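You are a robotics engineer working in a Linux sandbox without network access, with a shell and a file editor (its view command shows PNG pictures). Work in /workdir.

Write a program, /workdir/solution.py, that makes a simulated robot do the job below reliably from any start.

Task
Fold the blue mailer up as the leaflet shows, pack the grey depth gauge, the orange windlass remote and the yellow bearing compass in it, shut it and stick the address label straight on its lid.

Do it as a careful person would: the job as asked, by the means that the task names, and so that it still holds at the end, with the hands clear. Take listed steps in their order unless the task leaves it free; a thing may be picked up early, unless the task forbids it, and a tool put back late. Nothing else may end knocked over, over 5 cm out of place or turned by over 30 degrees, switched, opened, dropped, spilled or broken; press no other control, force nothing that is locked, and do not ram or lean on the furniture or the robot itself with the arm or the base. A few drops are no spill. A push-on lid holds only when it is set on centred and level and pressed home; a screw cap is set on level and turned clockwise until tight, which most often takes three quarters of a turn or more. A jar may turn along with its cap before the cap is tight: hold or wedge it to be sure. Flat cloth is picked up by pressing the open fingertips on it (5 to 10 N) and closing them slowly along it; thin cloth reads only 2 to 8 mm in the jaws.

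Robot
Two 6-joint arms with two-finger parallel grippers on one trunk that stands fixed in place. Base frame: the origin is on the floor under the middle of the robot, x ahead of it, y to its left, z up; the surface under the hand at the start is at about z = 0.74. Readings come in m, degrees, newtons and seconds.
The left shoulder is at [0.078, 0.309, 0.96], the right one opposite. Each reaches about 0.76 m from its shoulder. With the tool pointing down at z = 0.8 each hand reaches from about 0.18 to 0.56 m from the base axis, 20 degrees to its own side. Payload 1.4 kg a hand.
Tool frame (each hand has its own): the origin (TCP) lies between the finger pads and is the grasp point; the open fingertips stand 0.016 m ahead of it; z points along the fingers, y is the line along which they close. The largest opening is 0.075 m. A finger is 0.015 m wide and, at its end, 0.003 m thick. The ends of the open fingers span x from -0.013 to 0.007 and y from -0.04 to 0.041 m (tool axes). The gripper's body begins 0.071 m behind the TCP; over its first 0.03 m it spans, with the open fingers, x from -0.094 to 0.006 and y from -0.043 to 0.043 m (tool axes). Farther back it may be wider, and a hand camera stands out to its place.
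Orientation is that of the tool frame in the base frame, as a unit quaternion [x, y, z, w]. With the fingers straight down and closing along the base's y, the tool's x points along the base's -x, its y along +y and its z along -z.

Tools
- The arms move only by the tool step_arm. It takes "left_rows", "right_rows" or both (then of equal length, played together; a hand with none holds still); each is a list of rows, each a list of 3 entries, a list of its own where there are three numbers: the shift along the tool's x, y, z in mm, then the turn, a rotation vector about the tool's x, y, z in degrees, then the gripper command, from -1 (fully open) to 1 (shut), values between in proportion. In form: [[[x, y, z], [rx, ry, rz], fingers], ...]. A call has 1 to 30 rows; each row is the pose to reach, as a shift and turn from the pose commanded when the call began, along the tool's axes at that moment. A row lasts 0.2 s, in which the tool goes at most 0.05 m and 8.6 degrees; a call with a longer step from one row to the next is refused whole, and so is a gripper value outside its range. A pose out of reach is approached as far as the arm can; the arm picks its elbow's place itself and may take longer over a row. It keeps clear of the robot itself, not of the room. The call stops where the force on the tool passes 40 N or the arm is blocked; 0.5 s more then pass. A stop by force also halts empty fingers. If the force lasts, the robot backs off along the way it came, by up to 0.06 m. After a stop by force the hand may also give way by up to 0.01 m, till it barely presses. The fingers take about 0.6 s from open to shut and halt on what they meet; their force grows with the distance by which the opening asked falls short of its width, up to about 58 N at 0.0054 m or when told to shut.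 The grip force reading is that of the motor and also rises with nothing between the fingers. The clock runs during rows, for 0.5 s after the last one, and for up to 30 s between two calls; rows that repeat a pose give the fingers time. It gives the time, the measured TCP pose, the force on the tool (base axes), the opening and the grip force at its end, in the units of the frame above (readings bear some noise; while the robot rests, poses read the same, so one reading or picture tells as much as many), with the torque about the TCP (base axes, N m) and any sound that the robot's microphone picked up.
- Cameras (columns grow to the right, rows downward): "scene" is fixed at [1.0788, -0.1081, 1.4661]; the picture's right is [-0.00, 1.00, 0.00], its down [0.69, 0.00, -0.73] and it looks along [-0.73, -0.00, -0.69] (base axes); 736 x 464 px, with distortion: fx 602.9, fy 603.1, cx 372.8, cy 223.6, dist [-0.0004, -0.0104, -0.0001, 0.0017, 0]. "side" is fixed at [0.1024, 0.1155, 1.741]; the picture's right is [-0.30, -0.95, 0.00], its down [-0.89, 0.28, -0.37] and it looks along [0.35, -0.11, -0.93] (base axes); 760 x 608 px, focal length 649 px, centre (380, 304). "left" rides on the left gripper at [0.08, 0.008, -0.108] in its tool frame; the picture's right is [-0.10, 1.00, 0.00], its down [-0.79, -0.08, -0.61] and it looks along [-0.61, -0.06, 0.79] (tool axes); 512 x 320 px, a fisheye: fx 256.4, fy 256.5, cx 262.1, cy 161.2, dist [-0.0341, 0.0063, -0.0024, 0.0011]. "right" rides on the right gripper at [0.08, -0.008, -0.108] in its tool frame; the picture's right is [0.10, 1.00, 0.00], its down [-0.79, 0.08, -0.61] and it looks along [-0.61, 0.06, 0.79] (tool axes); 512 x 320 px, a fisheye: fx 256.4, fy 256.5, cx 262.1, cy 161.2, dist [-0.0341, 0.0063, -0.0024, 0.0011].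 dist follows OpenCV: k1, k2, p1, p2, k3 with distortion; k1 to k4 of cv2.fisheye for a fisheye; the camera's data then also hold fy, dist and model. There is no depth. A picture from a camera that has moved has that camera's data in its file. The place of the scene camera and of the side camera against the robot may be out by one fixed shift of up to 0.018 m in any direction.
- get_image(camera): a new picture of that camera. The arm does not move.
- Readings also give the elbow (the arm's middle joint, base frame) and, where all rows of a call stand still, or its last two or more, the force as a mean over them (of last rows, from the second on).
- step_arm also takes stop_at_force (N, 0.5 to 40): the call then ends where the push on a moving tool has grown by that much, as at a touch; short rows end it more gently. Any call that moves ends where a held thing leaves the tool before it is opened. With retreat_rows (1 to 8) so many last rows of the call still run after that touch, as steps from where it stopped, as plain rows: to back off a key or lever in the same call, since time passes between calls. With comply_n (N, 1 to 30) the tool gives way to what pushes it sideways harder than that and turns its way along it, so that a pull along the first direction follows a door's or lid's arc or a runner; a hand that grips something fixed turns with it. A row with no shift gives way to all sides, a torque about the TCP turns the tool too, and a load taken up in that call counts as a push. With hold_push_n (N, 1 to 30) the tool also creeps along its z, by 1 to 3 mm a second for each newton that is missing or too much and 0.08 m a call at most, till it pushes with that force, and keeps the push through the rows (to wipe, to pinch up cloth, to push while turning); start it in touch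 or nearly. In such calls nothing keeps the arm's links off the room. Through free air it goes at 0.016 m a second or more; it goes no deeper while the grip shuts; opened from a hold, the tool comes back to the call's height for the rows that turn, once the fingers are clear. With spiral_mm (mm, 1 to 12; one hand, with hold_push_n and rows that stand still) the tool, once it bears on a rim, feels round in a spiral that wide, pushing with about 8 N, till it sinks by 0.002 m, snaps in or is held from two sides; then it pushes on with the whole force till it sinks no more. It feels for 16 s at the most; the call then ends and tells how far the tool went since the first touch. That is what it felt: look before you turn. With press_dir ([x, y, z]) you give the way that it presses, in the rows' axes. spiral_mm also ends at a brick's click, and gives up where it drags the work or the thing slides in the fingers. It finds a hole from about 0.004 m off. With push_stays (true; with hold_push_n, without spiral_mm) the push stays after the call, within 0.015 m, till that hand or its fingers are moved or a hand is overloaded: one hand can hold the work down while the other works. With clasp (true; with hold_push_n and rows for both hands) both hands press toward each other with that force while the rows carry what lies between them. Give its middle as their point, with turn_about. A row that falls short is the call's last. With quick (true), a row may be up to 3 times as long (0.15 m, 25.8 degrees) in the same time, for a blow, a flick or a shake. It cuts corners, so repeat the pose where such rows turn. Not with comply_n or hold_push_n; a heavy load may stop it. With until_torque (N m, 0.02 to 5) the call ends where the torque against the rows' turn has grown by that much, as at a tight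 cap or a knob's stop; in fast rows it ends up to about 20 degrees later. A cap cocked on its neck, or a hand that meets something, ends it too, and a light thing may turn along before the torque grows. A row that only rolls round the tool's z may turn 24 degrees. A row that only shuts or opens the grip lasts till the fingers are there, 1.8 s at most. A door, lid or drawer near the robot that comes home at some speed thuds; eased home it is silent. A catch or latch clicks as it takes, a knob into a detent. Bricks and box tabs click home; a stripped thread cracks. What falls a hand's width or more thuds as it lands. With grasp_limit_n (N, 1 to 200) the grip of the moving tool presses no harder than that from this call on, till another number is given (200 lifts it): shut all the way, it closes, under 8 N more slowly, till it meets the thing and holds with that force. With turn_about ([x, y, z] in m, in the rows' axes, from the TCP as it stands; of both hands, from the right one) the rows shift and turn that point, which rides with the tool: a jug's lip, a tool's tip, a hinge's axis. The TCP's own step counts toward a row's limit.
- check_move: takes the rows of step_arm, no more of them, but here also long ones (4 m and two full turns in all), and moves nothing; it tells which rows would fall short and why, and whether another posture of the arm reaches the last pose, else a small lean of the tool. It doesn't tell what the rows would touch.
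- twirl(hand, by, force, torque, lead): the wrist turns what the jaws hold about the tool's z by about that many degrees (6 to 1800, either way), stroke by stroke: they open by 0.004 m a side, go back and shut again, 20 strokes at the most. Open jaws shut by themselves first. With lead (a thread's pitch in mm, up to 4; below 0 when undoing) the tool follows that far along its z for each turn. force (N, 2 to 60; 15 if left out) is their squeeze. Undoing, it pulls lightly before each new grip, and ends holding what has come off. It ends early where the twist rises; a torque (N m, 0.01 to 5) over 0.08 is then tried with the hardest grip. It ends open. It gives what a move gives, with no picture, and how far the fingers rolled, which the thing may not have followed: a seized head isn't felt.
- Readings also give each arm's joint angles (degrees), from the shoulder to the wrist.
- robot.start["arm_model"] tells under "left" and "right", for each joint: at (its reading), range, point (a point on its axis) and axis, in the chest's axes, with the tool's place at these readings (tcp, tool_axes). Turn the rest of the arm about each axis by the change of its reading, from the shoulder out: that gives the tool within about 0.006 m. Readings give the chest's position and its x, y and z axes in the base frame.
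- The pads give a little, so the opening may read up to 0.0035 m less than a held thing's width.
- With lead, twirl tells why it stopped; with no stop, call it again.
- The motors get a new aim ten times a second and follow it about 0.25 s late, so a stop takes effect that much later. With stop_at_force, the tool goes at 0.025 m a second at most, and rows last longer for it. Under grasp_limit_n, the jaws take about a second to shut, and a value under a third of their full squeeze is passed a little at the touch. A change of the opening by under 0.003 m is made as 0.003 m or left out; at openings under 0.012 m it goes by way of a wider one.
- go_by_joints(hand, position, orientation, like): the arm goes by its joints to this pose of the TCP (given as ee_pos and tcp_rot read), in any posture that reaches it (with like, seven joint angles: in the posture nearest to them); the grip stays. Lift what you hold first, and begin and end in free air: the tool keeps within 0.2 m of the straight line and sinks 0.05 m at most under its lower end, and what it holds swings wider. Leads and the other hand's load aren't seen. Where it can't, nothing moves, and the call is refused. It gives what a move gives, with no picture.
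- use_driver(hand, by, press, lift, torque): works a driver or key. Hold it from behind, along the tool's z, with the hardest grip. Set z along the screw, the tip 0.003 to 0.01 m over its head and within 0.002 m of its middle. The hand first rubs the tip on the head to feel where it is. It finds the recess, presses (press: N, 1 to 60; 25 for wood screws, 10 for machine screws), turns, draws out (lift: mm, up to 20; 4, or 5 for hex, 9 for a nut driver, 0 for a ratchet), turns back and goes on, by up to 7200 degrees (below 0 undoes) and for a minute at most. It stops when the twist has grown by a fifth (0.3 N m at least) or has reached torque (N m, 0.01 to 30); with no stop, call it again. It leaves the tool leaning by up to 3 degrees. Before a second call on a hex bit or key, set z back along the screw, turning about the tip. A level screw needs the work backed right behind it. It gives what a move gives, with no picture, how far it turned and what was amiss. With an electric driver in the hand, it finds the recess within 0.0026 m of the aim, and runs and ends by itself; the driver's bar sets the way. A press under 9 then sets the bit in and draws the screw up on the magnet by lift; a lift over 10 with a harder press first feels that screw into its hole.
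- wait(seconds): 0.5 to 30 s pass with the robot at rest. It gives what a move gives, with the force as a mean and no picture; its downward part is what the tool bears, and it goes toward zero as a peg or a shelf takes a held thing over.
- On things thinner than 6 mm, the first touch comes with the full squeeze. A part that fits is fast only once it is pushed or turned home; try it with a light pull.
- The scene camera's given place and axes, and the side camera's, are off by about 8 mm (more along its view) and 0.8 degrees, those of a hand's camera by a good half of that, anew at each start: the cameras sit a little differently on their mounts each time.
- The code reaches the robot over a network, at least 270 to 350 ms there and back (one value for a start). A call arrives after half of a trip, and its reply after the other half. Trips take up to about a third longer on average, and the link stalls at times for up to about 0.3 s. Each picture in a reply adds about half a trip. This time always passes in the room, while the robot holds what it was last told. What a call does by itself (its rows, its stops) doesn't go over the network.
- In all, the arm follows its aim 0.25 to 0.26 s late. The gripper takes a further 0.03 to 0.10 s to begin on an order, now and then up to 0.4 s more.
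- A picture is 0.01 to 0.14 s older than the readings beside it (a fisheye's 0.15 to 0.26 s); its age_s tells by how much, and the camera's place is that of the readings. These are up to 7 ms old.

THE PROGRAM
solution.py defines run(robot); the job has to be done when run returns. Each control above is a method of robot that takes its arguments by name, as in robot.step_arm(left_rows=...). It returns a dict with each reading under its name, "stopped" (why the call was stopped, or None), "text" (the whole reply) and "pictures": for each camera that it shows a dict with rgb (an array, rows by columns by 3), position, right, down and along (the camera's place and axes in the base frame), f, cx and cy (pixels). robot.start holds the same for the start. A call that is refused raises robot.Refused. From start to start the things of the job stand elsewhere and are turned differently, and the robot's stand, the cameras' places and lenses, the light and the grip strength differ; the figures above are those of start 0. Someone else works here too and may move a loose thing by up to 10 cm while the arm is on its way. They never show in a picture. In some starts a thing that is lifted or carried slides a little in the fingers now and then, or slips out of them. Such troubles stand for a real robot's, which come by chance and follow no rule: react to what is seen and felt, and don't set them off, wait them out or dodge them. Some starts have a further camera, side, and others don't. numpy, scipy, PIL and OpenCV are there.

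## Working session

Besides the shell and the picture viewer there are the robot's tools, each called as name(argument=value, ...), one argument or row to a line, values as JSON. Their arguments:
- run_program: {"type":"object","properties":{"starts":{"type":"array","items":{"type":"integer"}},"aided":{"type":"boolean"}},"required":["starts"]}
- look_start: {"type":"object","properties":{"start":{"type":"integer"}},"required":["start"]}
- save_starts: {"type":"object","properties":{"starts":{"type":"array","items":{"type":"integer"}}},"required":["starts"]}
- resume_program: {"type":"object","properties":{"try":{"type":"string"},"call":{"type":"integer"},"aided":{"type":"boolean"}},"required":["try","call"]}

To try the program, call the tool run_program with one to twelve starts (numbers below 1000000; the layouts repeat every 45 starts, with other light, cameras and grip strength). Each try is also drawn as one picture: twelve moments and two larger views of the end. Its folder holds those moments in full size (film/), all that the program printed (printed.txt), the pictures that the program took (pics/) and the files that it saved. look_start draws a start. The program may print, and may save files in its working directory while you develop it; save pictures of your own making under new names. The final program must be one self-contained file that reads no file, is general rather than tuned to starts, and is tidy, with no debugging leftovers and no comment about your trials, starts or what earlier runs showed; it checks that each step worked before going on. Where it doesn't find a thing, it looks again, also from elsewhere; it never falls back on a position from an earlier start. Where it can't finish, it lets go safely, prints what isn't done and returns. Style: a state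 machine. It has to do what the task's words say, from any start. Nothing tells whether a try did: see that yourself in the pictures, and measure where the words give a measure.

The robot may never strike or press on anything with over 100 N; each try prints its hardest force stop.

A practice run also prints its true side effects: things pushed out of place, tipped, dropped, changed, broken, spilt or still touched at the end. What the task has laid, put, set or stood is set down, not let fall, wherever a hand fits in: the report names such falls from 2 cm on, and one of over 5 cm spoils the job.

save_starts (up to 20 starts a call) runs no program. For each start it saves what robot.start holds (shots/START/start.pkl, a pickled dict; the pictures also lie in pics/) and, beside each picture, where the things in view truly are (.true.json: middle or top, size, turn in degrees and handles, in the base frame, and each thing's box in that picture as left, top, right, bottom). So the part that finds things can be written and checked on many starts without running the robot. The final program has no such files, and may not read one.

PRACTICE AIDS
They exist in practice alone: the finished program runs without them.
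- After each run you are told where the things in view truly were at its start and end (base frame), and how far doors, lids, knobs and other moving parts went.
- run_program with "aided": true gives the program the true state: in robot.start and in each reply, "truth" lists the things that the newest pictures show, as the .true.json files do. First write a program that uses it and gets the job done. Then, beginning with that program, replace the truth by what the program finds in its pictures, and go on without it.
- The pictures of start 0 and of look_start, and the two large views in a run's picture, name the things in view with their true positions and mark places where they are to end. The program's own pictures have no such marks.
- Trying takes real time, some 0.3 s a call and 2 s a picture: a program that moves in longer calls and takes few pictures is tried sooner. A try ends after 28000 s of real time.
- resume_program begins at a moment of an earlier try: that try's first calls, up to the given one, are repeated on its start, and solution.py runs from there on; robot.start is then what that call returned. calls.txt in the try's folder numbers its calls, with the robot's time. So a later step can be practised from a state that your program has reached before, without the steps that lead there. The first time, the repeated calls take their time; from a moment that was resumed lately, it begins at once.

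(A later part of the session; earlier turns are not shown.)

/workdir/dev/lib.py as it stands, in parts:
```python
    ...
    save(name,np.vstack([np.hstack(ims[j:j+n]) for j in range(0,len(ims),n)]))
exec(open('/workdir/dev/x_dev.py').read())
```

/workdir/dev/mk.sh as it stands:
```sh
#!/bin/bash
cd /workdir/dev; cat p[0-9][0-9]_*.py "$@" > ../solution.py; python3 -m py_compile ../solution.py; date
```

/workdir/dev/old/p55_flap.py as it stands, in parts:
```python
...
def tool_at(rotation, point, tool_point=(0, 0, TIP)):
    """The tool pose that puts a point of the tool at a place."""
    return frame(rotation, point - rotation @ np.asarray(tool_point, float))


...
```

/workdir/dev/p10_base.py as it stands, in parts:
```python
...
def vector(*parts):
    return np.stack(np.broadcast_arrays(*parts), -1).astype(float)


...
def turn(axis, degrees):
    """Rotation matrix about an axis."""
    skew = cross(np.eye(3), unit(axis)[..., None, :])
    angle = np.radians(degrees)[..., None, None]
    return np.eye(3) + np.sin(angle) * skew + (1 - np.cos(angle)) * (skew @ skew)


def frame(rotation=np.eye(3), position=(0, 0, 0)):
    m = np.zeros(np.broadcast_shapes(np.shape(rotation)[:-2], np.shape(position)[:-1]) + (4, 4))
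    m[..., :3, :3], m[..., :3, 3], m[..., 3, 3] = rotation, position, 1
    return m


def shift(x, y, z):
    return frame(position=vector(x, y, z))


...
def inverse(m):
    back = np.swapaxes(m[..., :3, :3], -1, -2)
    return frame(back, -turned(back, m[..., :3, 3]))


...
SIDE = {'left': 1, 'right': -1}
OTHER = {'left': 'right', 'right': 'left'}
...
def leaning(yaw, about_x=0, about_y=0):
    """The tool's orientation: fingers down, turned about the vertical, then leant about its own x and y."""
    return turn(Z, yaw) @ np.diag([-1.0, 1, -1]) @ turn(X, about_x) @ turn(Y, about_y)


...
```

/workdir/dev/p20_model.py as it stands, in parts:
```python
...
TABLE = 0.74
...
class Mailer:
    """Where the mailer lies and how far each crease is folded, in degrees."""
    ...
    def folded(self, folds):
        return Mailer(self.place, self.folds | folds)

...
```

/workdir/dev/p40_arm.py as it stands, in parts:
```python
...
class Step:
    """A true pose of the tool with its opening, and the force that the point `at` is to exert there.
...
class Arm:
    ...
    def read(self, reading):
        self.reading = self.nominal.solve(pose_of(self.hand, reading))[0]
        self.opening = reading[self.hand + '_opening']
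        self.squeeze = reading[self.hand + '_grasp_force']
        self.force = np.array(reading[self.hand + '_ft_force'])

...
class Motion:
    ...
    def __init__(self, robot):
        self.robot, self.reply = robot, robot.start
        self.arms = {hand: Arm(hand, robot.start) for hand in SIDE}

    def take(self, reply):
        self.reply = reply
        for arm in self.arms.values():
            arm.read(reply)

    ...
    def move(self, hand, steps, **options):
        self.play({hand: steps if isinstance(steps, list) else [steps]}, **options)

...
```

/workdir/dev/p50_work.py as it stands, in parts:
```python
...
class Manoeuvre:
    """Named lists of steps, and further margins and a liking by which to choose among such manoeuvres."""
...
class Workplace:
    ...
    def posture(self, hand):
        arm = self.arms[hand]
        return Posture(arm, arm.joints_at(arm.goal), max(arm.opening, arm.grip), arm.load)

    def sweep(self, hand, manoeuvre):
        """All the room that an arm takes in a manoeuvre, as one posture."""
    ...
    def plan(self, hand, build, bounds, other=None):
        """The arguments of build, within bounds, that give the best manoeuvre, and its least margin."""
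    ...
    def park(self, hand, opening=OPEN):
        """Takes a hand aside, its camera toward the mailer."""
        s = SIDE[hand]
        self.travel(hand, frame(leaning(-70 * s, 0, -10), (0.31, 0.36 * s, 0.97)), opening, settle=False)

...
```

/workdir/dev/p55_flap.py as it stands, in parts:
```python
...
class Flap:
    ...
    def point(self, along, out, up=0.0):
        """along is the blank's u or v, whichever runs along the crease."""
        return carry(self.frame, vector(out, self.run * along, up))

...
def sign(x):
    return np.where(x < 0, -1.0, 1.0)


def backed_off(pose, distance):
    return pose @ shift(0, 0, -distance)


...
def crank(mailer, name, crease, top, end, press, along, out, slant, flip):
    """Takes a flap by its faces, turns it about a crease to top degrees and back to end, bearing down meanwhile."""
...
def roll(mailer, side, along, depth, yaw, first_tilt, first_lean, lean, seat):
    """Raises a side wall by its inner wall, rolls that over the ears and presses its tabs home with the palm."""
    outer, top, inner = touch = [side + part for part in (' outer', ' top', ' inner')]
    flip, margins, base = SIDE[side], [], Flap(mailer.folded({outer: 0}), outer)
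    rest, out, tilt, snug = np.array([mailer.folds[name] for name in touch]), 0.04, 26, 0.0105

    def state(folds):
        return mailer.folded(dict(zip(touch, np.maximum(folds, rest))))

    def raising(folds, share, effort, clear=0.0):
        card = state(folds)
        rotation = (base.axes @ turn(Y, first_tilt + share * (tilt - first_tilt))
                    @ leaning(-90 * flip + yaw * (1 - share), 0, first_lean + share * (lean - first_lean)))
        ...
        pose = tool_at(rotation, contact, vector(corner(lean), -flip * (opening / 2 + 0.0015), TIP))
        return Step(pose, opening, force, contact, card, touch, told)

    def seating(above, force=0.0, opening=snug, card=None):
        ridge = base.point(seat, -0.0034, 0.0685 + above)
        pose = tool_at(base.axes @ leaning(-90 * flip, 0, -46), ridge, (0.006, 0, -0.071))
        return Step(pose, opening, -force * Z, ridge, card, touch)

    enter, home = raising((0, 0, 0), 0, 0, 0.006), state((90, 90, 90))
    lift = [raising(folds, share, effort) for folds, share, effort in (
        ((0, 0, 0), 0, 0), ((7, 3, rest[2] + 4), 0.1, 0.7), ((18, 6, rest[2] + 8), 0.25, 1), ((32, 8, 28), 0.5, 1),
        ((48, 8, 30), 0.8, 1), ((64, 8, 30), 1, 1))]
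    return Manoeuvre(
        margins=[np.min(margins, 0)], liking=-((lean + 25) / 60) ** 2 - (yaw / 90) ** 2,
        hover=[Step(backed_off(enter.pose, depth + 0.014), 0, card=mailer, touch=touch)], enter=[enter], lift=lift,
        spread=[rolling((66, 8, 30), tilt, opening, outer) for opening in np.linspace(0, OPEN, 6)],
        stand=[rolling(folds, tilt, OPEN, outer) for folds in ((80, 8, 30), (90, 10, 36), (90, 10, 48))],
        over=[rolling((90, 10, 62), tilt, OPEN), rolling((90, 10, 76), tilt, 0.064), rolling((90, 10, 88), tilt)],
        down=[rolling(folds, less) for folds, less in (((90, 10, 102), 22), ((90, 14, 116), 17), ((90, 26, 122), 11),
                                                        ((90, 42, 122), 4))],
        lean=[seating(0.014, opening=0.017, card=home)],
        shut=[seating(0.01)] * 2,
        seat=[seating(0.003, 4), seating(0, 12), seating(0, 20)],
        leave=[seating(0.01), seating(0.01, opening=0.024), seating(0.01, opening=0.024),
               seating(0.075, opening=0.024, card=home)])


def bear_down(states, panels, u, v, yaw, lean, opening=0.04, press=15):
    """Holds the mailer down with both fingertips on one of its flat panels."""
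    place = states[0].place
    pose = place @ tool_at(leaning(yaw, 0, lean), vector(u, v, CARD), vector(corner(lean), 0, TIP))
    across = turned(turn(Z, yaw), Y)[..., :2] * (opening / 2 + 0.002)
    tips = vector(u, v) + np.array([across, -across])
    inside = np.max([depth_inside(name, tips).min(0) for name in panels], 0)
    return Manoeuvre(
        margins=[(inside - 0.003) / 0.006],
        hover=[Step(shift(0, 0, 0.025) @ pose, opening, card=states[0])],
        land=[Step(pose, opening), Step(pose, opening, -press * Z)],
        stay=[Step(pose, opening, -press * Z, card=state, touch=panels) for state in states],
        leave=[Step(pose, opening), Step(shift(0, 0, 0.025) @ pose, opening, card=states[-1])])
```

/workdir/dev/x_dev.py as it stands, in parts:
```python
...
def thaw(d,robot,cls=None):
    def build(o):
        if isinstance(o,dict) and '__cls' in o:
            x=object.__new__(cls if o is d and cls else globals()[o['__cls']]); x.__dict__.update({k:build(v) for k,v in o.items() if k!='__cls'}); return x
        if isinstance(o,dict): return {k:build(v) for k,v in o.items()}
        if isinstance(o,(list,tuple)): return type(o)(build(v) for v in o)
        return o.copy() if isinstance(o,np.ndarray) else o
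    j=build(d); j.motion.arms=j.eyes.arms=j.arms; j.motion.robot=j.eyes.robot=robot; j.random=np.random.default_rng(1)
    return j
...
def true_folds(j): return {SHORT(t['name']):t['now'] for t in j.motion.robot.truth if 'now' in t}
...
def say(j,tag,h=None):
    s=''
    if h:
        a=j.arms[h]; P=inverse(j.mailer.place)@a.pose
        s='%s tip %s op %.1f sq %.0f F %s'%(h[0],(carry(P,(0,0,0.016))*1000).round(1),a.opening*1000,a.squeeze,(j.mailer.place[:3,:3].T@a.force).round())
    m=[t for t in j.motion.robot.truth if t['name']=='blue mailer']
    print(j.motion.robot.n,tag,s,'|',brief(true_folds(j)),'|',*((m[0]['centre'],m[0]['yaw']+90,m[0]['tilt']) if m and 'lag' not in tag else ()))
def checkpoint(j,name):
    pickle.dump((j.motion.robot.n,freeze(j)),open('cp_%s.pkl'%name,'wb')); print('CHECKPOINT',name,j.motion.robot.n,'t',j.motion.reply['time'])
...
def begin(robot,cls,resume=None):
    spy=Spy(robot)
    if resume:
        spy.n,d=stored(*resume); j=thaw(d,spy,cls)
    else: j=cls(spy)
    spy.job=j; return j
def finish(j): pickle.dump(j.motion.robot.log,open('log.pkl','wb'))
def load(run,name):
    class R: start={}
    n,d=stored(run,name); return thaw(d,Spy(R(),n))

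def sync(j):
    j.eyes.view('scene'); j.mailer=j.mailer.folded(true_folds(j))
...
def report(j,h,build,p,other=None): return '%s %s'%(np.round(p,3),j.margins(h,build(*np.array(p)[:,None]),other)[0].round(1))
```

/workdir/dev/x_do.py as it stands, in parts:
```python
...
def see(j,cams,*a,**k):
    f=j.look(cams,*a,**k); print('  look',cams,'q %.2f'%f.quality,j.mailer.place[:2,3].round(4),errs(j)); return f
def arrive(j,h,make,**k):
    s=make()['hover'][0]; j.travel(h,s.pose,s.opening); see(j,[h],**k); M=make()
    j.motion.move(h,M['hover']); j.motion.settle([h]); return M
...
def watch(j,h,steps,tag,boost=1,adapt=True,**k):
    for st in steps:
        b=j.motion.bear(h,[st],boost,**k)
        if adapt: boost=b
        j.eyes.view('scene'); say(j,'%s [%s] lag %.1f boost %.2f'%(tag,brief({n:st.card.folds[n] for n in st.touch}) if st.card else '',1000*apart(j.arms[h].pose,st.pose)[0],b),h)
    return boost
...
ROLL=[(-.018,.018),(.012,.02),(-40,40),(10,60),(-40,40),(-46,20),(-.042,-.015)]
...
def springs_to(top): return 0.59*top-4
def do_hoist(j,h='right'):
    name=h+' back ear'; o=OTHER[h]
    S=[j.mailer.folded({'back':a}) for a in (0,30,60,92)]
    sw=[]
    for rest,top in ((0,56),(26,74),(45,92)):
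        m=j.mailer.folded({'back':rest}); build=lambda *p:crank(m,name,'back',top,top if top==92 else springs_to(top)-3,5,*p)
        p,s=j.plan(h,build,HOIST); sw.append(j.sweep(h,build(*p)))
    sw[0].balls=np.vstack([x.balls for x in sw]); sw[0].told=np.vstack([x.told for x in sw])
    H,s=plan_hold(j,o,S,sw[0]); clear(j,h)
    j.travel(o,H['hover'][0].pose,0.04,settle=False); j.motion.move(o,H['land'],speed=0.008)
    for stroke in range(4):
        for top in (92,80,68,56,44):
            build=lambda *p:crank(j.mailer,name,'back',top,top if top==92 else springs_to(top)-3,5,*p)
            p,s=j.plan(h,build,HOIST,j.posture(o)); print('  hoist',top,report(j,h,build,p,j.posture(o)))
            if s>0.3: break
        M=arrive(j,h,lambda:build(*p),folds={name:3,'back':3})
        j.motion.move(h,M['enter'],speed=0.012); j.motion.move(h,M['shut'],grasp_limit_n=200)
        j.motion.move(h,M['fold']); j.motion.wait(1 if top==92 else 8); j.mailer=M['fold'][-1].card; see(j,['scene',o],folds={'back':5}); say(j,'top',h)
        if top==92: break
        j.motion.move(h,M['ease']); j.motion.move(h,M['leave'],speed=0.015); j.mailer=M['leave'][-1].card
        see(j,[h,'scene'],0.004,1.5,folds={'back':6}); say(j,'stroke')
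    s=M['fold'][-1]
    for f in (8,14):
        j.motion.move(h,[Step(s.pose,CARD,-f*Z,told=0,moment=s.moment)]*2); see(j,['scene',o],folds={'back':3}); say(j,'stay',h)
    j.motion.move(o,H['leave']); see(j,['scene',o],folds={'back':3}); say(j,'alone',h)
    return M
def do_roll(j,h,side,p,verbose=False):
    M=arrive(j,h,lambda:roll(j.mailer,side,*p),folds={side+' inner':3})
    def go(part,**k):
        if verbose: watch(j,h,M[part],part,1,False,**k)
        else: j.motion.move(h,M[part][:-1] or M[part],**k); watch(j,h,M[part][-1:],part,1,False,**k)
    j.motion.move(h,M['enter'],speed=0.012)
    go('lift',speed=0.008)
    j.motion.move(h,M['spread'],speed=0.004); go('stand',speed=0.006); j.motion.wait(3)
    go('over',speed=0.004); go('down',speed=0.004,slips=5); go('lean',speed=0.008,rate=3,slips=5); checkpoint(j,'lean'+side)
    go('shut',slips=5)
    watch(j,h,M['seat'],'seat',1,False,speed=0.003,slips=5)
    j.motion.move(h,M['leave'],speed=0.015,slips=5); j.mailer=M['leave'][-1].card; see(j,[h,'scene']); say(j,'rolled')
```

resume_program(
  try="043_start14",
  call=338,
  aided=true,
)

```text
start 14: the program ran to its end; ended at 800 s after 29 calls; force stops 0; side effects: ml box right back ear is still touched; ml box left roll is still touched; picture: runs/044_start14/film.png
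truly, at the start (base frame, m): blue mailer middle [0.394, -0.033, 0.741], turned -76.0 degrees; grey depth gauge middle [0.628, 0.269, 0.758], turned -97.0 degrees; blue mailer inside top [0.397, -0.032, 0.743], turned -76.0 degrees; orange windlass remote middle [0.538, 0.275, 0.758], turned -90.0 degrees; yellow bearing compass middle [0.454, 0.281, 0.758], turned -94.0 degrees; address label middle [0.533, -0.335, 0.815], turned -53.0 degrees; blue mailer front wall middle [0.302, -0.057, 0.741], turned to 0.0 degrees (shut 90.0, open 0.0); blue mailer right front ear middle [0.334, -0.18, 0.741], turned to -0.0 degrees (shut 90.0, open 0.0); blue mailer right outer wall middle [0.427, -0.166, 0.741], turned to 0.0 degrees (shut 90.0, open 0.0); blue mailer right wall top middle [0.436, -0.202, 0.741], turned to 0.0 degrees (shut 90.0, open 0.0); blue mailer right inner wall middle [0.445, -0.237, 0.741], turned to 0.0 degrees (shut 90.0, open 0.0); blue mailer left front ear middle [0.271, 0.067, 0.741], turned to -0.0 degrees (shut 90.0, open 0.0); blue mailer right back ear middle [0.516, -0.134, 0.741], turned to 0.0 degrees (shut 90.0, open 0.0); blue mailer back wall middle [0.486, -0.01, 0.741], turned to -0.0 degrees (shut 90.0, open 0.0); blue mailer left outer wall middle [0.36, 0.099, 0.741], turned to 0.0 degrees (shut 90.0, open 0.0); blue mailer left wall top middle [0.351, 0.135, 0.741], turned to 0.0 degrees (shut 90.0, open 0.0)
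truly, at the end (base frame, m): blue mailer middle [0.417, -0.041, 0.742], turned -80.0 degrees; grey depth gauge middle [0.628, 0.269, 0.758], turned -97.0 degrees; orange windlass remote middle [0.538, 0.275, 0.758], turned -90.0 degrees; yellow bearing compass middle [0.454, 0.281, 0.758], turned -94.0 degrees; address label middle [0.533, -0.335, 0.815], turned -53.0 degrees; blue mailer left inner wall middle [0.399, 0.054, 0.775], turned to 85.5 degrees (shut 90.0, open 0.0); blue mailer left outer wall middle [0.398, 0.061, 0.775], turned to 89.6 degrees (shut 90.0, open 0.0); blue mailer right back ear middle [0.469, -0.138, 0.773], turned to 80.1 degrees (shut 90.0, open 0.0); blue mailer left front ear middle [0.364, 0.051, 0.775], turned to 89.5 degrees (shut 90.0, open 0.0); blue mailer left wall top middle [0.399, 0.057, 0.808], turned to 94.9 degrees (shut 90.0, open 0.0); blue mailer right front ear middle [0.401, -0.147, 0.775], turned to 87.1 degrees (shut 90.0, open 0.0); blue mailer right outer wall middle [0.442, -0.176, 0.742], turned to 0.2 degrees (shut 90.0, open 0.0); blue mailer right lid wing middle [0.498, -0.145, 0.869], turned to 0.3 degrees (shut 90.0, open 0.0); blue mailer right wall top middle [0.449, -0.212, 0.742], turned to -0.7 degrees (shut 90.0, open 0.0); blue mailer right inner wall middle [0.455, -0.247, 0.749], turned to 13.5 degrees (shut 90.0, open 0.0); blue mailer front wall middle [0.355, -0.053, 0.775], turned to 88.0 degrees (shut 90.0, open 0.0)
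truly, parts that move: blue mailer front wall turns from 90 (shut) to 0 (open) degrees: 0 at the start, 0 to 88 on the way, 88 at the end; blue mailer right front ear turns from 90 (shut) to 0 (open) degrees: -0 at the start, -0 to 87.1 on the way, 87.1 at the end; blue mailer right outer wall turns from 90 (shut) to 0 (open) degrees: 0 at the start, 0 to 0.2 on the way, 0.2 at the end; blue mailer right wall top turns from 90 (shut) to 0 (open) degrees: 0 at the start, -0.7 to 0 on the way, -0.7 at the end; blue mailer right inner wall turns from 90 (shut) to 0 (open) degrees: 0 at the start, 0 to 13.5 on the way, 13.5 at the end; blue mailer left front ear turns from 90 (shut) to 0 (open) degrees: -0 at the start, -0 to 91.2 on the way, 89.5 at the end; blue mailer right back ear turns from 90 (shut) to 0 (open) degrees: 0 at the start, 0 to 80.2 on the way, 80.1 at the end; blue mailer back wall turns from 90 (shut) to 0 (open) degrees: -0 at the start, -0 to 91.1 on the way, 91.1 at the end
340 roll 0.7 [90.4, 68.7, 110.2] [-0.    95.638  2.029] None 87.9 op 16.7 sq 7 [-1.  1. 25.] [-34.5  95.   72.1] [ 0.71  0.04 -0.71]
342 roll 1.4 [90.4, 68.7, 110.3] [-0.    95.758  2.028] None 87.9 op 17.5 sq 12 [-1.  3. 26.] [-34.4  94.3  71.9] [ 0.71  0.05 -0.7 ]
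344 roll 2.1 [90.4, 69.5, 110.7] [-0.    97.168  1.939] None 87.9 op 17.5 sq 12 [-1.  3. 26.] [-34.5  94.2  72. ] [ 0.71  0.05 -0.7 ]
346 roll 2.8 [90.4, 71.8, 108.3] [-0.    96.959  1.68 ] None 87.9 op 17.5 sq 13 [-4.  3. 26.] [-34.   93.7  71.7] [ 0.71  0.07 -0.7 ]
348 roll 3.5 [90.4, 72.0, 108.1] [ 0.    96.952  1.657] None 87.9 op 17.5 sq 13 [-2.  2. 25.] [-34.2  93.5  71.6] [ 0.71  0.07 -0.7 ]
350 roll 4.5 [90.4, 73.4, 106.7] [ 0.    96.904  1.498] 91.1 None op 18.2 sq 17 [-2.  5. 25.] [-34.2  93.   71.3] [ 0.71  0.08 -0.7 ]
352 roll 6.0 [90.4, 75.0, 105.2] [-0.    96.973  1.316] 91.1 None op 19.0 sq 22 [-2.  5. 24.] [-34.2  92.6  70.8] [ 0.71  0.09 -0.69]
354 roll 8.0 [90.4, 77.1, 103.2] [-0.    97.035  1.075] 91.1 None op 20.5 sq 36 [-2.  7. 24.] [-34.1  91.7  70.2] [ 0.72  0.11 -0.69]
356 roll 6.0 [90.4, 77.0, 103.2] [-0.    96.918  1.086] 91.1 None op 19.0 sq 28 [-1.  5. 24.] [-33.8  92.4  70.8] [ 0.71  0.09 -0.7 ]
358 roll 4.0 [90.4, 77.0, 103.2] [-0.    96.918  1.086] 91.1 None op 17.5 sq 15 [-1.  1. 22.] [-34.1  93.5  71.2] [ 0.71  0.07 -0.7 ]
360 roll 3.0 [90.4, 77.2, 103.1] [-0.    97.033  1.064] 91.1 None op 17.5 sq 14 [-1.  1. 22.] [-34.2  93.9  71. ] [ 0.71  0.07 -0.7 ]
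362 roll 2.0 [90.4, 77.3, 102.9] [ 0.    96.91   1.051] None 87.9 op 16.7 sq 11 [-1.  1. 22.] [-34.6  94.8  71.1] [ 0.7   0.06 -0.71]
  !! 363 stopped in row 2 (left hand): the held thing left the tool; the commanded pose is now the measured one ["left joints allow a turn about the tool's z of: [180.0, -60.0]", 'heard: click, click', 'stopped in row 2 (left hand): the held thing left the tool; the commanded pose is now the measured one']
365 roll 1.0 [89.6, 94.9, 85.5] [-0.    96.989 -0.935] 91.1 None op 16.3 sq 0 [-3. -1. 24.] [-38.1  88.9  69.3] [ 0.69  0.03 -0.72]
367 roll 0.0 [89.6, 94.9, 85.5] [-0.    96.989 -0.935] None 88.0 op 16.3 sq 0 [-2. -2. 22.] [-39.1  90.   68.8] [ 0.7   0.02 -0.71]
```

```bash
cd /workdir/dev
python3 - <<'E'
s=open('p55_flap.py').read()
a=s.index("    def seating(above"); b=s.index("    enter, home = raising")
s=s[:a]+'''    def seating(above, force=0.0, cant=0.0, opening=0.016, card=None):
        ridge = base.point(seat, -0.0034, 0.0685 + above)
        pose = tool_at(base.axes @ turn(Y, -cant) @ leaning(-90 * flip, 0, -46), ridge, (0.006, 0, -0.071))
        return Step(pose, opening, -force * Z, ridge, card, touch)

'''+s[b:]
a=s.index("        lean=[seating(0.014"); b=s.index("def bear_down")
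s=s[:a]+'''        lean=[seating(0.014, card=home), seating(0.01, 0, 7)],
        seat=[seating(0.003, 4, 8), seating(0, 12, 8), seating(0, 20, 8, card=home)],
        rock=[seating(0, 20, cant) for cant in (11, 5, 13, 4, 15, 2, 17, 0)],
        leave=[seating(0.006), seating(0.006, opening=0.024), seating(0.075, opening=0.024, card=home)])


'''+s[b:]
s=s.replace("rest, out, tilt, snug = np.array([mailer.folds[name] for name in touch]), 0.04, 26, 0.0105","rest, out, tilt = np.array([mailer.folds[name] for name in touch]), 0.04, 26")
open('p55_flap.py','w').write(s)
s=open('p40_arm.py').read()
s=s.replace("self.robot, self.reply = robot, robot.start\n","self.robot, self.reply, self.clicks = robot, robot.start, 0\n")
s=s.replace("""        self.reply = reply
        for arm""","""        self.reply = reply
        self.clicks += sum(line.count('click') for line in reply['text'].splitlines() if line.startswith('heard'))
        for arm""")
open('p40_arm.py','w').write(s)
s=open('x_do.py').read()
s=s.replace("build=lambda *p:crank(j.mailer,name,'back',top,top if top==92 else springs_to(top)-3,5,*p)\n            p,s","build=lambda *p:crank(j.mailer.folded({name:94}),name,'back',top,top if top==92 else springs_to(top)-3,5,*p)\n            p,s")
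s=s.replace("j.mailer=M['leave'][-1].card\n        see(j,[h,'scene'],0.004,1.5,folds={'back':6})","j.mailer=M['leave'][-1].card.folded({name:86})\n        see(j,[h,'scene'],0.004,1.5,folds={'back':6})")
s=s.replace("for f in (8,14):","for f in (8,):")
a=s.index("    go('shut',slips=5)")
s=s[:a]+'''    c=j.motion.clicks
    watch(j,h,M['seat'],'seat',1,False,speed=0.003,slips=5)
    for st in M['rock']:
        if j.motion.clicks>c: break
        watch(j,h,[st],'rock',1,False,rate=1,slips=5)
    assert j.motion.clicks>c
    j.motion.move(h,M['leave'][:1],slips=5); j.mailer=M['leave'][-1].card; see(j,[h,'scene'],0.008,4); say(j,'rolled')
    return M
'''
s=s.replace("j=build(d); j.motion.arms","j=build(d); j.motion.arms")
open('x_do.py','w').write(s)
s=open('x_dev.py').read()
s=s.replace("j.random=np.random.default_rng(1)","j.random=np.random.default_rng(1); j.motion.clicks=0")
open('x_dev.py','w').write(s)
E
python3 - <<'E'
import os; os.chdir('/workdir/dev')
exec(open('lib.py').read())
j=load('041','held')
M=roll(j.mailer,'left',-0.014,0.014,-4.9,24.6,4.9,-22,-0.028)
print((inverse(j.mailer.place)@M['rock'][0].pose)[:3,2])
M=roll(j.mailer,'right',-0.014,0.014,-4.9,24.6,4.9,-22,-0.028)
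print((inverse(j.mailer.place)@M['rock'][0].pose)[:3,2],(inverse(j.mailer.place)@M['rock'][0].pose)[:3,0])
E
cat > e26.py <<'E'
def run(robot):
    j=begin(robot,Workplace,('032','ears4'))
    try:
        sync(j); K=do_hoist(j); assert true_folds(j).get("back",90)>86
        checkpoint(j,'held')
        build=lambda *p:roll(j.mailer,'left',*p)
        p,s=j.plan('left',build,ROLL,j.posture('right')); print(report(j,'left',build,p,j.posture('right')))
        M=do_roll(j,'left','left',p)
        checkpoint(j,'rolled')
        j.motion.move('right',K['leave'],grasp_limit_n=200,speed=0.01); see(j,['right','left','scene'],0.005,2); say(j,'free')
        checkpoint(j,'free')
    finally: finish(j)
E
./mk.sh x_dev.py x_do.py e26.py
```

```text
[ 0.719  0.133 -0.682]
[ 0.719 -0.133 -0.682] [-0.695 -0.137 -0.706]
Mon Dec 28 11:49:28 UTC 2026
```

resume_program(
  try="032_start14",
  call=226,
  aided=true,
)

```text
start 14: the program crashed; ended at 775 s after 105 calls; force stops 0; side effects: ml box right back ear is still touched; ml box left side is still touched; ml box left roll is still touched; picture: runs/045_start14/film.png
truly, at the start (base frame, m): blue mailer middle [0.394, -0.033, 0.741], turned -76.0 degrees; grey depth gauge middle [0.628, 0.269, 0.758], turned -97.0 degrees; blue mailer inside top [0.397, -0.032, 0.743], turned -76.0 degrees; orange windlass remote middle [0.538, 0.275, 0.758], turned -90.0 degrees; yellow bearing compass middle [0.454, 0.281, 0.758], turned -94.0 degrees; address label middle [0.533, -0.335, 0.815], turned -53.0 degrees; blue mailer front wall middle [0.302, -0.057, 0.741], turned to 0.0 degrees (shut 90.0, open 0.0); blue mailer right front ear middle [0.334, -0.18, 0.741], turned to -0.0 degrees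 (shut 90.0, open 0.0); blue mailer right outer wall middle [0.427, -0.166, 0.741], turned to 0.0 degrees (shut 90.0, open 0.0); blue mailer right wall top middle [0.436, -0.202, 0.741], turned to 0.0 degrees (shut 90.0, open 0.0); blue mailer right inner wall middle [0.445, -0.237, 0.741], turned to 0.0 degrees (shut 90.0, open 0.0); blue mailer left front ear middle [0.271, 0.067, 0.741], turned to -0.0 degrees (shut 90.0, open 0.0); blue mailer right back ear middle [0.516, -0.134, 0.741], turned to 0.0 degrees (shut 90.0, open 0.0); blue mailer back wall middle [0.486, -0.01, 0.741], turned to -0.0 degrees (shut 90.0, open 0.0); blue mailer left outer wall middle [0.36, 0.099, 0.741], turned to 0.0 degrees (shut 90.0, open 0.0); blue mailer left wall top middle [0.351, 0.135, 0.741], turned to 0.0 degrees (shut 90.0, open 0.0)
truly, at the end (base frame, m): blue mailer middle [0.413, -0.04, 0.742], turned -80.0 degrees; grey depth gauge middle [0.628, 0.269, 0.758], turned -97.0 degrees; blue mailer inside top [0.417, -0.04, 0.743], turned -80.0 degrees; orange windlass remote middle [0.538, 0.275, 0.758], turned -90.0 degrees; yellow bearing compass middle [0.454, 0.281, 0.758], turned -94.0 degrees; address label middle [0.533, -0.335, 0.815], turned -53.0 degrees; blue mailer left inner wall middle [0.397, 0.053, 0.778], turned to 106.1 degrees (shut 90.0, open 0.0); blue mailer left outer wall middle [0.395, 0.062, 0.775], turned to 89.6 degrees (shut 90.0, open 0.0); blue mailer left back ear middle [0.429, 0.064, 0.773], turned to 89.6 degrees (shut 90.0, open 0.0); blue mailer right back ear middle [0.463, -0.132, 0.773], turned to 92.2 degrees (shut 90.0, open 0.0); blue mailer left wall top middle [0.396, 0.059, 0.81], turned to 70.1 degrees (shut 90.0,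 open 0.0); blue mailer left front ear middle [0.361, 0.052, 0.775], turned to 89.5 degrees (shut 90.0, open 0.0); blue mailer right front ear middle [0.396, -0.146, 0.775], turned to 87.1 degrees (shut 90.0, open 0.0); blue mailer right outer wall middle [0.437, -0.175, 0.742], turned to 0.2 degrees (shut 90.0, open 0.0); blue mailer right lid wing middle [0.493, -0.145, 0.869], turned to 0.3 degrees (shut 90.0, open 0.0); blue mailer right wall top middle [0.443, -0.212, 0.742], turned to -0.7 degrees (shut 90.0, open 0.0)
truly, parts that move: blue mailer front wall turns from 90 (shut) to 0 (open) degrees: 0 at the start, 0 to 88 on the way, 88 at the end; blue mailer right front ear turns from 90 (shut) to 0 (open) degrees: -0 at the start, -0 to 87.3 on the way, 87.1 at the end; blue mailer right outer wall turns from 90 (shut) to 0 (open) degrees: 0 at the start, 0 to 0.3 on the way, 0.2 at the end; blue mailer right wall top turns from 90 (shut) to 0 (open) degrees: 0 at the start, -0.7 to 0 on the way, -0.7 at the end; blue mailer right inner wall turns from 90 (shut) to 0 (open) degrees: 0 at the start, 0 to 13.4 on the way, 13.4 at the end; blue mailer left front ear turns from 90 (shut) to 0 (open) degrees: -0 at the start, -0 to 90.2 on the way, 89.5 at the end; blue mailer right back ear turns from 90 (shut) to 0 (open) degrees: 0 at the start, 0 to 94.8 on the way, 92.2 at the end; blue mailer back wall turns from 90 (shut) to 0 (open) degrees: -0 at the start, -0 to 91.7 on the way, 91.7 at the end
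 7 (left hand): the held thing left the tool; the commanded pose is now the measured one']
316 rock [] lag 8.4 boost 1.02 l tip [34.  97.  15.9] op 15.2 sq 1 F [ 1. -1. 23.] | Louter=90 Linner=118 LbackE=90 RbackE=91 Ltop=60 LfrontE=90 RfrontE=87 |
318 rock [] lag 13.5 boost 1.02 l tip [35.2 98.5 16.3] op 18.6 sq 22 F [-2.  5. 23.] | Louter=90 Linner=114 RbackE=91 LbackE=90 Ltop=66 LfrontE=90 RfrontE=87 |
  !! 319 stopped in row 8 (left hand): the held thing left the tool; the commanded pose is now the measured one ["left joints allow a turn about the tool's z of: [50.0, -60.0]", 'stopped in row 8 (left hand): the held thing left the tool; the commanded pose is now the measured one']
321 rock [] lag 9.1 boost 1.03 l tip [35.3 94.9 16.9] op 15.2 sq 1 F [-1. -2. 20.] | Louter=90 Linner=116 LbackE=90 RbackE=91 Ltop=62 LfrontE=90 RfrontE=87 |
323 rock [] lag 16.4 boost 1.01 l tip [34.9 97.3 15.6] op 19.8 sq 27 F [-2.  5. 22.] | Louter=90 Linner=108 RbackE=91 LbackE=90 Ltop=72 LfrontE=90 RfrontE=87 |
  !! 324 stopped in row 9 (left hand): the held thing left the tool; the commanded pose is now the measured one ["left joints allow a turn about the tool's z of: [50.0, -60.0]", 'stopped in row 9 (left hand): the held thing left the tool; the commanded pose is now the measured one']
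326 rock [] lag 9.6 boost 1.02 l tip [35.6 92.2 15.9] op 15.2 sq 0 F [-1. -2. 22.] | Louter=90 Linner=108 LbackE=90 RbackE=91 Ltop=70 LfrontE=90 RfrontE=87 |
328 rock [] lag 20.4 boost 1.00 l tip [35.1 94.8 15.3] op 19.8 sq 28 F [-2.  6. 22.] | Louter=90 Linner=105 LbackE=90 RbackE=92 Ltop=75 LfrontE=90 RfrontE=87 |
  !! 329 stopped in row 10 (left hand): the held thing left the tool; the commanded pose is now the measured one ["left joints allow a turn about the tool's z of: [40.0, -60.0]", 'stopped in row 10 (left hand): the held thing left the tool; the commanded pose is now the measured one']
331 rock [] lag 10.9 boost 1.02 l tip [34.8 88.8 15.6] op 14.8 sq 0 F [-1. -3. 20.] | Linner=106 Louter=90 LbackE=90 RbackE=92 Ltop=70 LfrontE=90 RfrontE=87 |
Traceback (most recent call last):
  File "solution.py", line 1542, in run
    M=do_roll(j,'left','left',p)
  File "solution.py", line 1532, in do_roll
    assert j.motion.clicks>c
           ^^^^^^^^^^^^^^^^^
AssertionError
```

```bash
cd /workdir/dev && grep -n "lean\|seat\|CHECK" ../runs/045*/printed.txt | cut -c1-200 | head; python3 - <<'E'
s=open('p55_flap.py').read()
s=s.replace("""        rock=[seating(0, 20, cant) for cant in (11, 5, 13, 4, 15, 2, 17, 0)],
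""","""        rock=[step for cant in (13, 15, 17, 17) for step in (seating(0, 22, 5, 0.021), seating(0, 22, 5), seating(0, 22, cant))],
""")
open('p55_flap.py','w').write(s)
E
cat > e27.py <<'E'
def run(robot):
    j=begin(robot,Workplace,('045','leanleft'))
    try:
        h='left'; p=P
        M=roll(j.mailer,'left',*p)
        c=j.motion.clicks
        watch(j,h,M['seat'],'seat',1,False,speed=0.003,slips=5)
        for st in M['rock']:
            if j.motion.clicks>c: break
            watch(j,h,[st],'rock',1,False,rate=1.5,slips=5)
        assert j.motion.clicks>c
        j.motion.move(h,M['leave'][:1],slips=5); j.mailer=M['leave'][-1].card; see(j,[h,'scene'],0.008,4); say(j,'rolled')
        checkpoint(j,'rolled')
        P_=j.arms['right'].meant
        j.motion.move('right',[Step(P_,0.002,told=0)]+[Step(P_,0.022)]*2+[Step(backed_off(P_,0.05),0.022)],grasp_limit_n=200,speed=0.01); see(j,['right','left','scene'],0.005,2); say(j,'free')
        checkpoint(j,'free')
    finally: finish(j)
E
grep -A1 "CHECKPOINT held" ../runs/045*/printed.txt
```

```text
26:CHECKPOINT held 281 t 684.6
34:305 lean [] lag 20.4 boost 1.00 l tip [35.6 95.8 41.9] op 17.5 sq 14 F [-5.  4.  8.] | Linner=130 Ltop=38 Louter=90 RbackE=91 LbackE=90 LfrontE=90 RfrontE=87 |
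35:CHECKPOINT leanleft 305 t 737.0
36:307 seat [] lag 23.8 boost 2.09 l tip [35.9 96.6 39. ] op 17.1 sq 12 F [-6.  4. 16.] | Linner=127 Ltop=45 Louter=90 RbackE=91 LbackE=90 LfrontE=90 RfrontE=87 |
37:309 seat [] lag 14.4 boost 1.17 l tip [37.  97.7 25.5] op 17.5 sq 13 F [-4.  4. 18.] | Linner=123 Louter=90 RbackE=90 LbackE=90 Ltop=54 LfrontE=90 RfrontE=87 |
38:311 seat [Louter=90 Ltop=90 Linner=90] lag 9.8 boost 1.04 l tip [36.  98.6 18.9] op 16.3 sq 9 F [-2.  1. 23.] | Louter=90 Linner=121 LbackE=90 RbackE=90 Ltop=59 LfrontE=90 RfrontE=87 |
CHECKPOINT held 281 t 684.6
[  0.005   0.014   3.965  27.92   -3.068 -28.024  -0.029] [2.8 1.7 2.  1.6 1.8 0.2 1.2]
```

```bash
cd /workdir/dev && sed -i 's/p=P$/p=(0.005,0.014,3.965,27.92,-3.068,-28.024,-0.029)/' e27.py && ./mk.sh x_dev.py x_do.py e27.py
```

```text
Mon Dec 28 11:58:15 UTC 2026
```

resume_program(
  try="045_start14",
  call=305,
  aided=true,
)

```text
start 14: the program ran to its end; ended at 766 s after 27 calls; force stops 0; side effects: none; picture: runs/046_start14/film.png
truly, at the start (base frame, m): blue mailer middle [0.394, -0.033, 0.741], turned -76.0 degrees; grey depth gauge middle [0.628, 0.269, 0.758], turned -97.0 degrees; blue mailer inside top [0.397, -0.032, 0.743], turned -76.0 degrees; orange windlass remote middle [0.538, 0.275, 0.758], turned -90.0 degrees; yellow bearing compass middle [0.454, 0.281, 0.758], turned -94.0 degrees; address label middle [0.533, -0.335, 0.815], turned -53.0 degrees; blue mailer front wall middle [0.302, -0.057, 0.741], turned to 0.0 degrees (shut 90.0, open 0.0); blue mailer right front ear middle [0.334, -0.18, 0.741], turned to -0.0 degrees (shut 90.0, open 0.0); blue mailer right outer wall middle [0.427, -0.166, 0.741], turned to 0.0 degrees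 (shut 90.0, open 0.0); blue mailer right wall top middle [0.436, -0.202, 0.741], turned to 0.0 degrees (shut 90.0, open 0.0); blue mailer right inner wall middle [0.445, -0.237, 0.741], turned to 0.0 degrees (shut 90.0, open 0.0); blue mailer left front ear middle [0.271, 0.067, 0.741], turned to -0.0 degrees (shut 90.0, open 0.0); blue mailer right back ear middle [0.516, -0.134, 0.741], turned to 0.0 degrees (shut 90.0, open 0.0); blue mailer back wall middle [0.486, -0.01, 0.741], turned to -0.0 degrees (shut 90.0, open 0.0); blue mailer left outer wall middle [0.36, 0.099, 0.741], turned to 0.0 degrees (shut 90.0, open 0.0); blue mailer left wall top middle [0.351, 0.135, 0.741], turned to 0.0 degrees (shut 90.0, open 0.0)
truly, at the end (base frame, m): blue mailer middle [0.417, -0.029, 0.741], turned -77.0 degrees; grey depth gauge middle [0.628, 0.269, 0.758], turned -97.0 degrees; blue mailer inside top [0.421, -0.028, 0.743], turned -77.0 degrees; orange windlass remote middle [0.538, 0.275, 0.758], turned -90.0 degrees; yellow bearing compass middle [0.454, 0.281, 0.758], turned -94.0 degrees; address label middle [0.533, -0.335, 0.815], turned -53.0 degrees; blue mailer left inner wall middle [0.394, 0.065, 0.777], turned to 98.8 degrees (shut 90.0, open 0.0); blue mailer left outer wall middle [0.393, 0.072, 0.775], turned to 89.6 degrees (shut 90.0, open 0.0); blue mailer left back ear middle [0.427, 0.077, 0.774], turned to 89.5 degrees (shut 90.0, open 0.0); blue mailer left wall top middle [0.394, 0.069, 0.809], turned to 80.5 degrees (shut 90.0, open 0.0); blue mailer left front ear middle [0.36, 0.06, 0.775], turned to 89.5 degrees (shut 90.0, open 0.0); blue mailer right lid wing middle [0.507, -0.128, 0.869], turned to 0.3 degrees (shut 90.0, open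 0.0); blue mailer right front ear middle [0.406, -0.136, 0.775], turned to 87.1 degrees (shut 90.0, open 0.0); blue mailer right back ear middle [0.474, -0.12, 0.774], turned to 86.9 degrees (shut 90.0, open 0.0); blue mailer lid middle [0.48, -0.014, 0.868], turned to -0.6 degrees (shut 90.0, open 0.0); blue mailer back wall middle [0.477, -0.015, 0.775], turned to 88.5 degrees (shut 90.0, open 0.0)
truly, parts that move: blue mailer front wall turns from 90 (shut) to 0 (open) degrees: 0 at the start, 0 to 88 on the way, 88 at the end; blue mailer right front ear turns from 90 (shut) to 0 (open) degrees: -0 at the start, -0 to 87.3 on the way, 87.1 at the end; blue mailer right outer wall turns from 90 (shut) to 0 (open) degrees: 0 at the start, 0 to 0.3 on the way, 0.1 at the end; blue mailer right wall top turns from 90 (shut) to 0 (open) degrees: 0 at the start, -0.7 to 0 on the way, -0.7 at the end; blue mailer right inner wall turns from 90 (shut) to 0 (open) degrees: 0 at the start, 0 to 13.4 on the way, 13.4 at the end; blue mailer left front ear turns from 90 (shut) to 0 (open) degrees: -0 at the start, -0 to 90.2 on the way, 89.5 at the end; blue mailer right back ear turns from 90 (shut) to 0 (open) degrees: 0 at the start, 0 to 94.8 on the way, 86.9 at the end; blue mailer back wall turns from 90 (shut) to 0 (open) degrees: -0 at the start, -0 to 91.7 on the way, 88.5 at the end
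307 seat [] lag 24.1 boost 2.10 l tip [35.8 96.7 39.3] op 16.7 sq 11 F [-6.  5. 15.] | Linner=127 Louter=90 Ltop=46 RbackE=90 LbackE=90 LfrontE=90 RfrontE=87 |
309 seat [] lag 15.2 boost 1.19 l tip [37.3 97.4 26.4] op 17.1 sq 12 F [-2.  2. 16.] | Louter=90 Linner=123 LbackE=90 RbackE=91 Ltop=54 LfrontE=90 RfrontE=87 |
311 seat [Louter=90 Ltop=90 Linner=90] lag 9.5 boost 1.03 l tip [35.8 98.7 18.4] op 16.3 sq 7 F [-3.  1. 21.] | Louter=90 Linner=120 LbackE=90 RbackE=91 Ltop=59 LfrontE=90 RfrontE=87 |
313 rock [] lag 7.8 boost 1.02 l tip [34.4 97.9 16.5] op 21.3 sq 0 F [-1. -2. 22.] | Louter=90 Linner=114 LbackE=90 RbackE=90 Ltop=59 LfrontE=90 RfrontE=87 |
315 rock [] lag 6.8 boost 1.03 l tip [34.6 99.1 16.9] op 14.8 sq 2 F [-3. -0. 22.] | Louter=90 Linner=119 LbackE=90 RbackE=90 Ltop=60 LfrontE=90 RfrontE=87 |
317 rock [] lag 12.4 boost 1.01 l tip [ 34.  100.1  16.4] op 18.6 sq 21 F [-3.  7. 23.] | Louter=90 Linner=114 RbackE=91 LbackE=90 Ltop=66 LfrontE=90 RfrontE=87 |
319 rock [] lag 7.5 boost 1.02 l tip [33.8 98.3 15.7] op 19.8 sq 2 F [-2.  0. 24.] | Louter=90 Linner=106 LbackE=90 RbackE=91 Ltop=68 LfrontE=90 RfrontE=87 |
321 rock [] lag 7.0 boost 1.02 l tip [34.7 98.7 16.7] op 16.0 sq 2 F [-2.  0. 23.] | Louter=90 Linner=110 LbackE=90 RbackE=91 Ltop=69 LfrontE=90 RfrontE=87 |
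323 rock [] lag 13.3 boost 1.00 l tip [ 34.2 100.8  15.9] op 19.8 sq 34 F [-4.  7. 23.] | Louter=90 Linner=106 LbackE=90 RbackE=91 Ltop=74 LfrontE=90 RfrontE=87 |
  !! 324 None ["left joints allow a turn about the tool's z of: [180.0, -60.0]", 'heard: click, click']
325 rock [] lag 7.5 boost 1.01 l tip [33.7 98.3 15. ] op 21.3 sq 0 F [-2. -2. 22.] | Linner=99 Louter=90 LbackE=90 RbackE=91 Ltop=80 LfrontE=90 RfrontE=87 |
  look ['left', 'scene'] q 0.73 [ 0.394 -0.035] left inner 90/99 left back ear 86/90 right back ear 94/91 left top 90/81 left front ear 87/90
328 rolled  | Louter=90 Linner=99 LbackE=90 RbackE=91 Ltop=81 LfrontE=90 RfrontE=87 | [0.409, -0.032, 0.741] 11.0 0
CHECKPOINT rolled 328 t 760.5
  look ['right', 'left', 'scene'] q 0.73 [ 0.403 -0.03 ] left inner 90/99 left back ear 86/90 left top 90/80 left front ear 88/90 right back ear 94/87
332 free  | Linner=99 Louter=90 LbackE=90 Ltop=80 LfrontE=90 RfrontE=87 RbackE=87 back=88 | [0.417, -0.029, 0.741] 13.0 0
CHECKPOINT free 332 t 764.6
```

```bash
cd /workdir/dev
cat >> p55_flap.py <<'E'


def wall_grip(mailer, places, side, along, depth, lean, flip, press=12):
    """Takes the mailer by a finished side wall, carries it through the places and holds it down at the last."""
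    touch, thick = [side + part for part in (' outer', ' top', ' inner', ' front ear', ' back ear')], 0.0095
    held = tool_at(leaning(90 + 90 * sign(flip), 0, lean), vector(along, SIDE[side] * 0.1, 0.07 - depth))
    last = Mailer(places[-1], mailer.folds)

    def step(card, opening=thick, told=0, up=0.0, down=0.0):
        return Step(card.place @ shift(0, 0, up) @ held, opening, -down * Z, None, card, touch, told)

    return Manoeuvre(
        margins=[(0.05 - abs(along)) / 0.01], liking=-(lean / 60) ** 2,
        hover=[step(mailer, 0.03, 0.03, depth + 0.02)], enter=[step(mailer, 0.03, 0.03)], shut=[step(mailer)] * 2,
        carry=[step(Mailer(place, mailer.folds)) for place in places], stay=[step(last, down=press)],
        leave=[step(last), step(last, 0.03, 0.03), step(last, 0.03, 0.03), step(last, 0.03, 0.03, depth + 0.02)])
E
cat >> x_do.py <<'E'
WALL_GRIP=[(-.04,.04),(.03,.05),(-40,40),(-1,1)]
def between(a,b,n=4,lift=0.004):
    d=inverse(a)@b; yaw=math.degrees(math.atan2(d[1,0],d[0,0]))
    return [a@frame(turn(Z,yaw*t),d[:3,3]*t+(0,0,lift*(0<t<1))) for t in np.r_[0.02,np.linspace(0,1,n)[1:-1],0.98,1]]
def do_carry(j,h,side,target,other=None):
    build=lambda *p:wall_grip(j.mailer,between(j.mailer.place,target),side,*p)
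    p,s=j.plan(h,build,WALL_GRIP,other); print('  grip',report(j,h,build,p,other))
    M=arrive(j,h,lambda:build(*p),metres=0.005,degrees=2)
    j.motion.move(h,M['enter'],speed=0.012); j.motion.move(h,M['shut'],grasp_limit_n=25)
    j.motion.move(h,M['carry'],speed=0.015,rate=3); j.motion.move(h,M['stay']); j.mailer=M['stay'][0].card
    see(j,[h,OTHER[h],'scene'],0.005,2); say(j,'carried',h)
    return M
E
python3 - <<'E'
s=open('/workdir/dev/x_do.py').read()
s=s.replace("watch(j,h,[st],'rock',1,False,rate=1,slips=5)","watch(j,h,[st],'rock',1,False,rate=1.5,slips=5)")
open('/workdir/dev/x_do.py','w').write(s)
E
cat > e28.py <<'E'
def run(robot):
    j=begin(robot,Workplace,('046','free'))
    try:
        P=j.arms['left'].meant
        j.mailer=j.mailer.folded({'back':88.5,'right back ear':87,'left top':82,'left inner':97,'left back ear':90,'left front ear':90})
        j.motion.move('left',[Step(P,0.024),Step(shift(0,0,0.075)@P,0.024)],speed=0.015)
        j.park('right'); see(j,['left','right','scene'],0.004,2)
        target=frame(turn(Z,0),(0.39,0.03,TABLE))
        m=Mailer(target,j.mailer.folds); build=lambda *p:roll(m,'right',*p)
        p,s=j.plan('right',build,ROLL); print(report(j,'right',build,p))
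        H=do_carry(j,'left','left',target,j.sweep('right',build(*p))); checkpoint(j,'carried')
        build=lambda *p:roll(j.mailer,'right',*p)
        p,s=j.plan('right',build,ROLL,j.posture('left')); print(report(j,'right',build,p,j.posture('left')))
        M=do_roll(j,'right','right',p)
        j.motion.move('right',M['leave'][1:],speed=0.015)
        j.motion.move('left',H['leave'],speed=0.015); see(j,['right','left','scene'],0.005,2); say(j,'free')
        checkpoint(j,'walls')
    finally: finish(j)
E
./mk.sh x_dev.py x_do.py e28.py
```

```text
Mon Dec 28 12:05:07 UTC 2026
```

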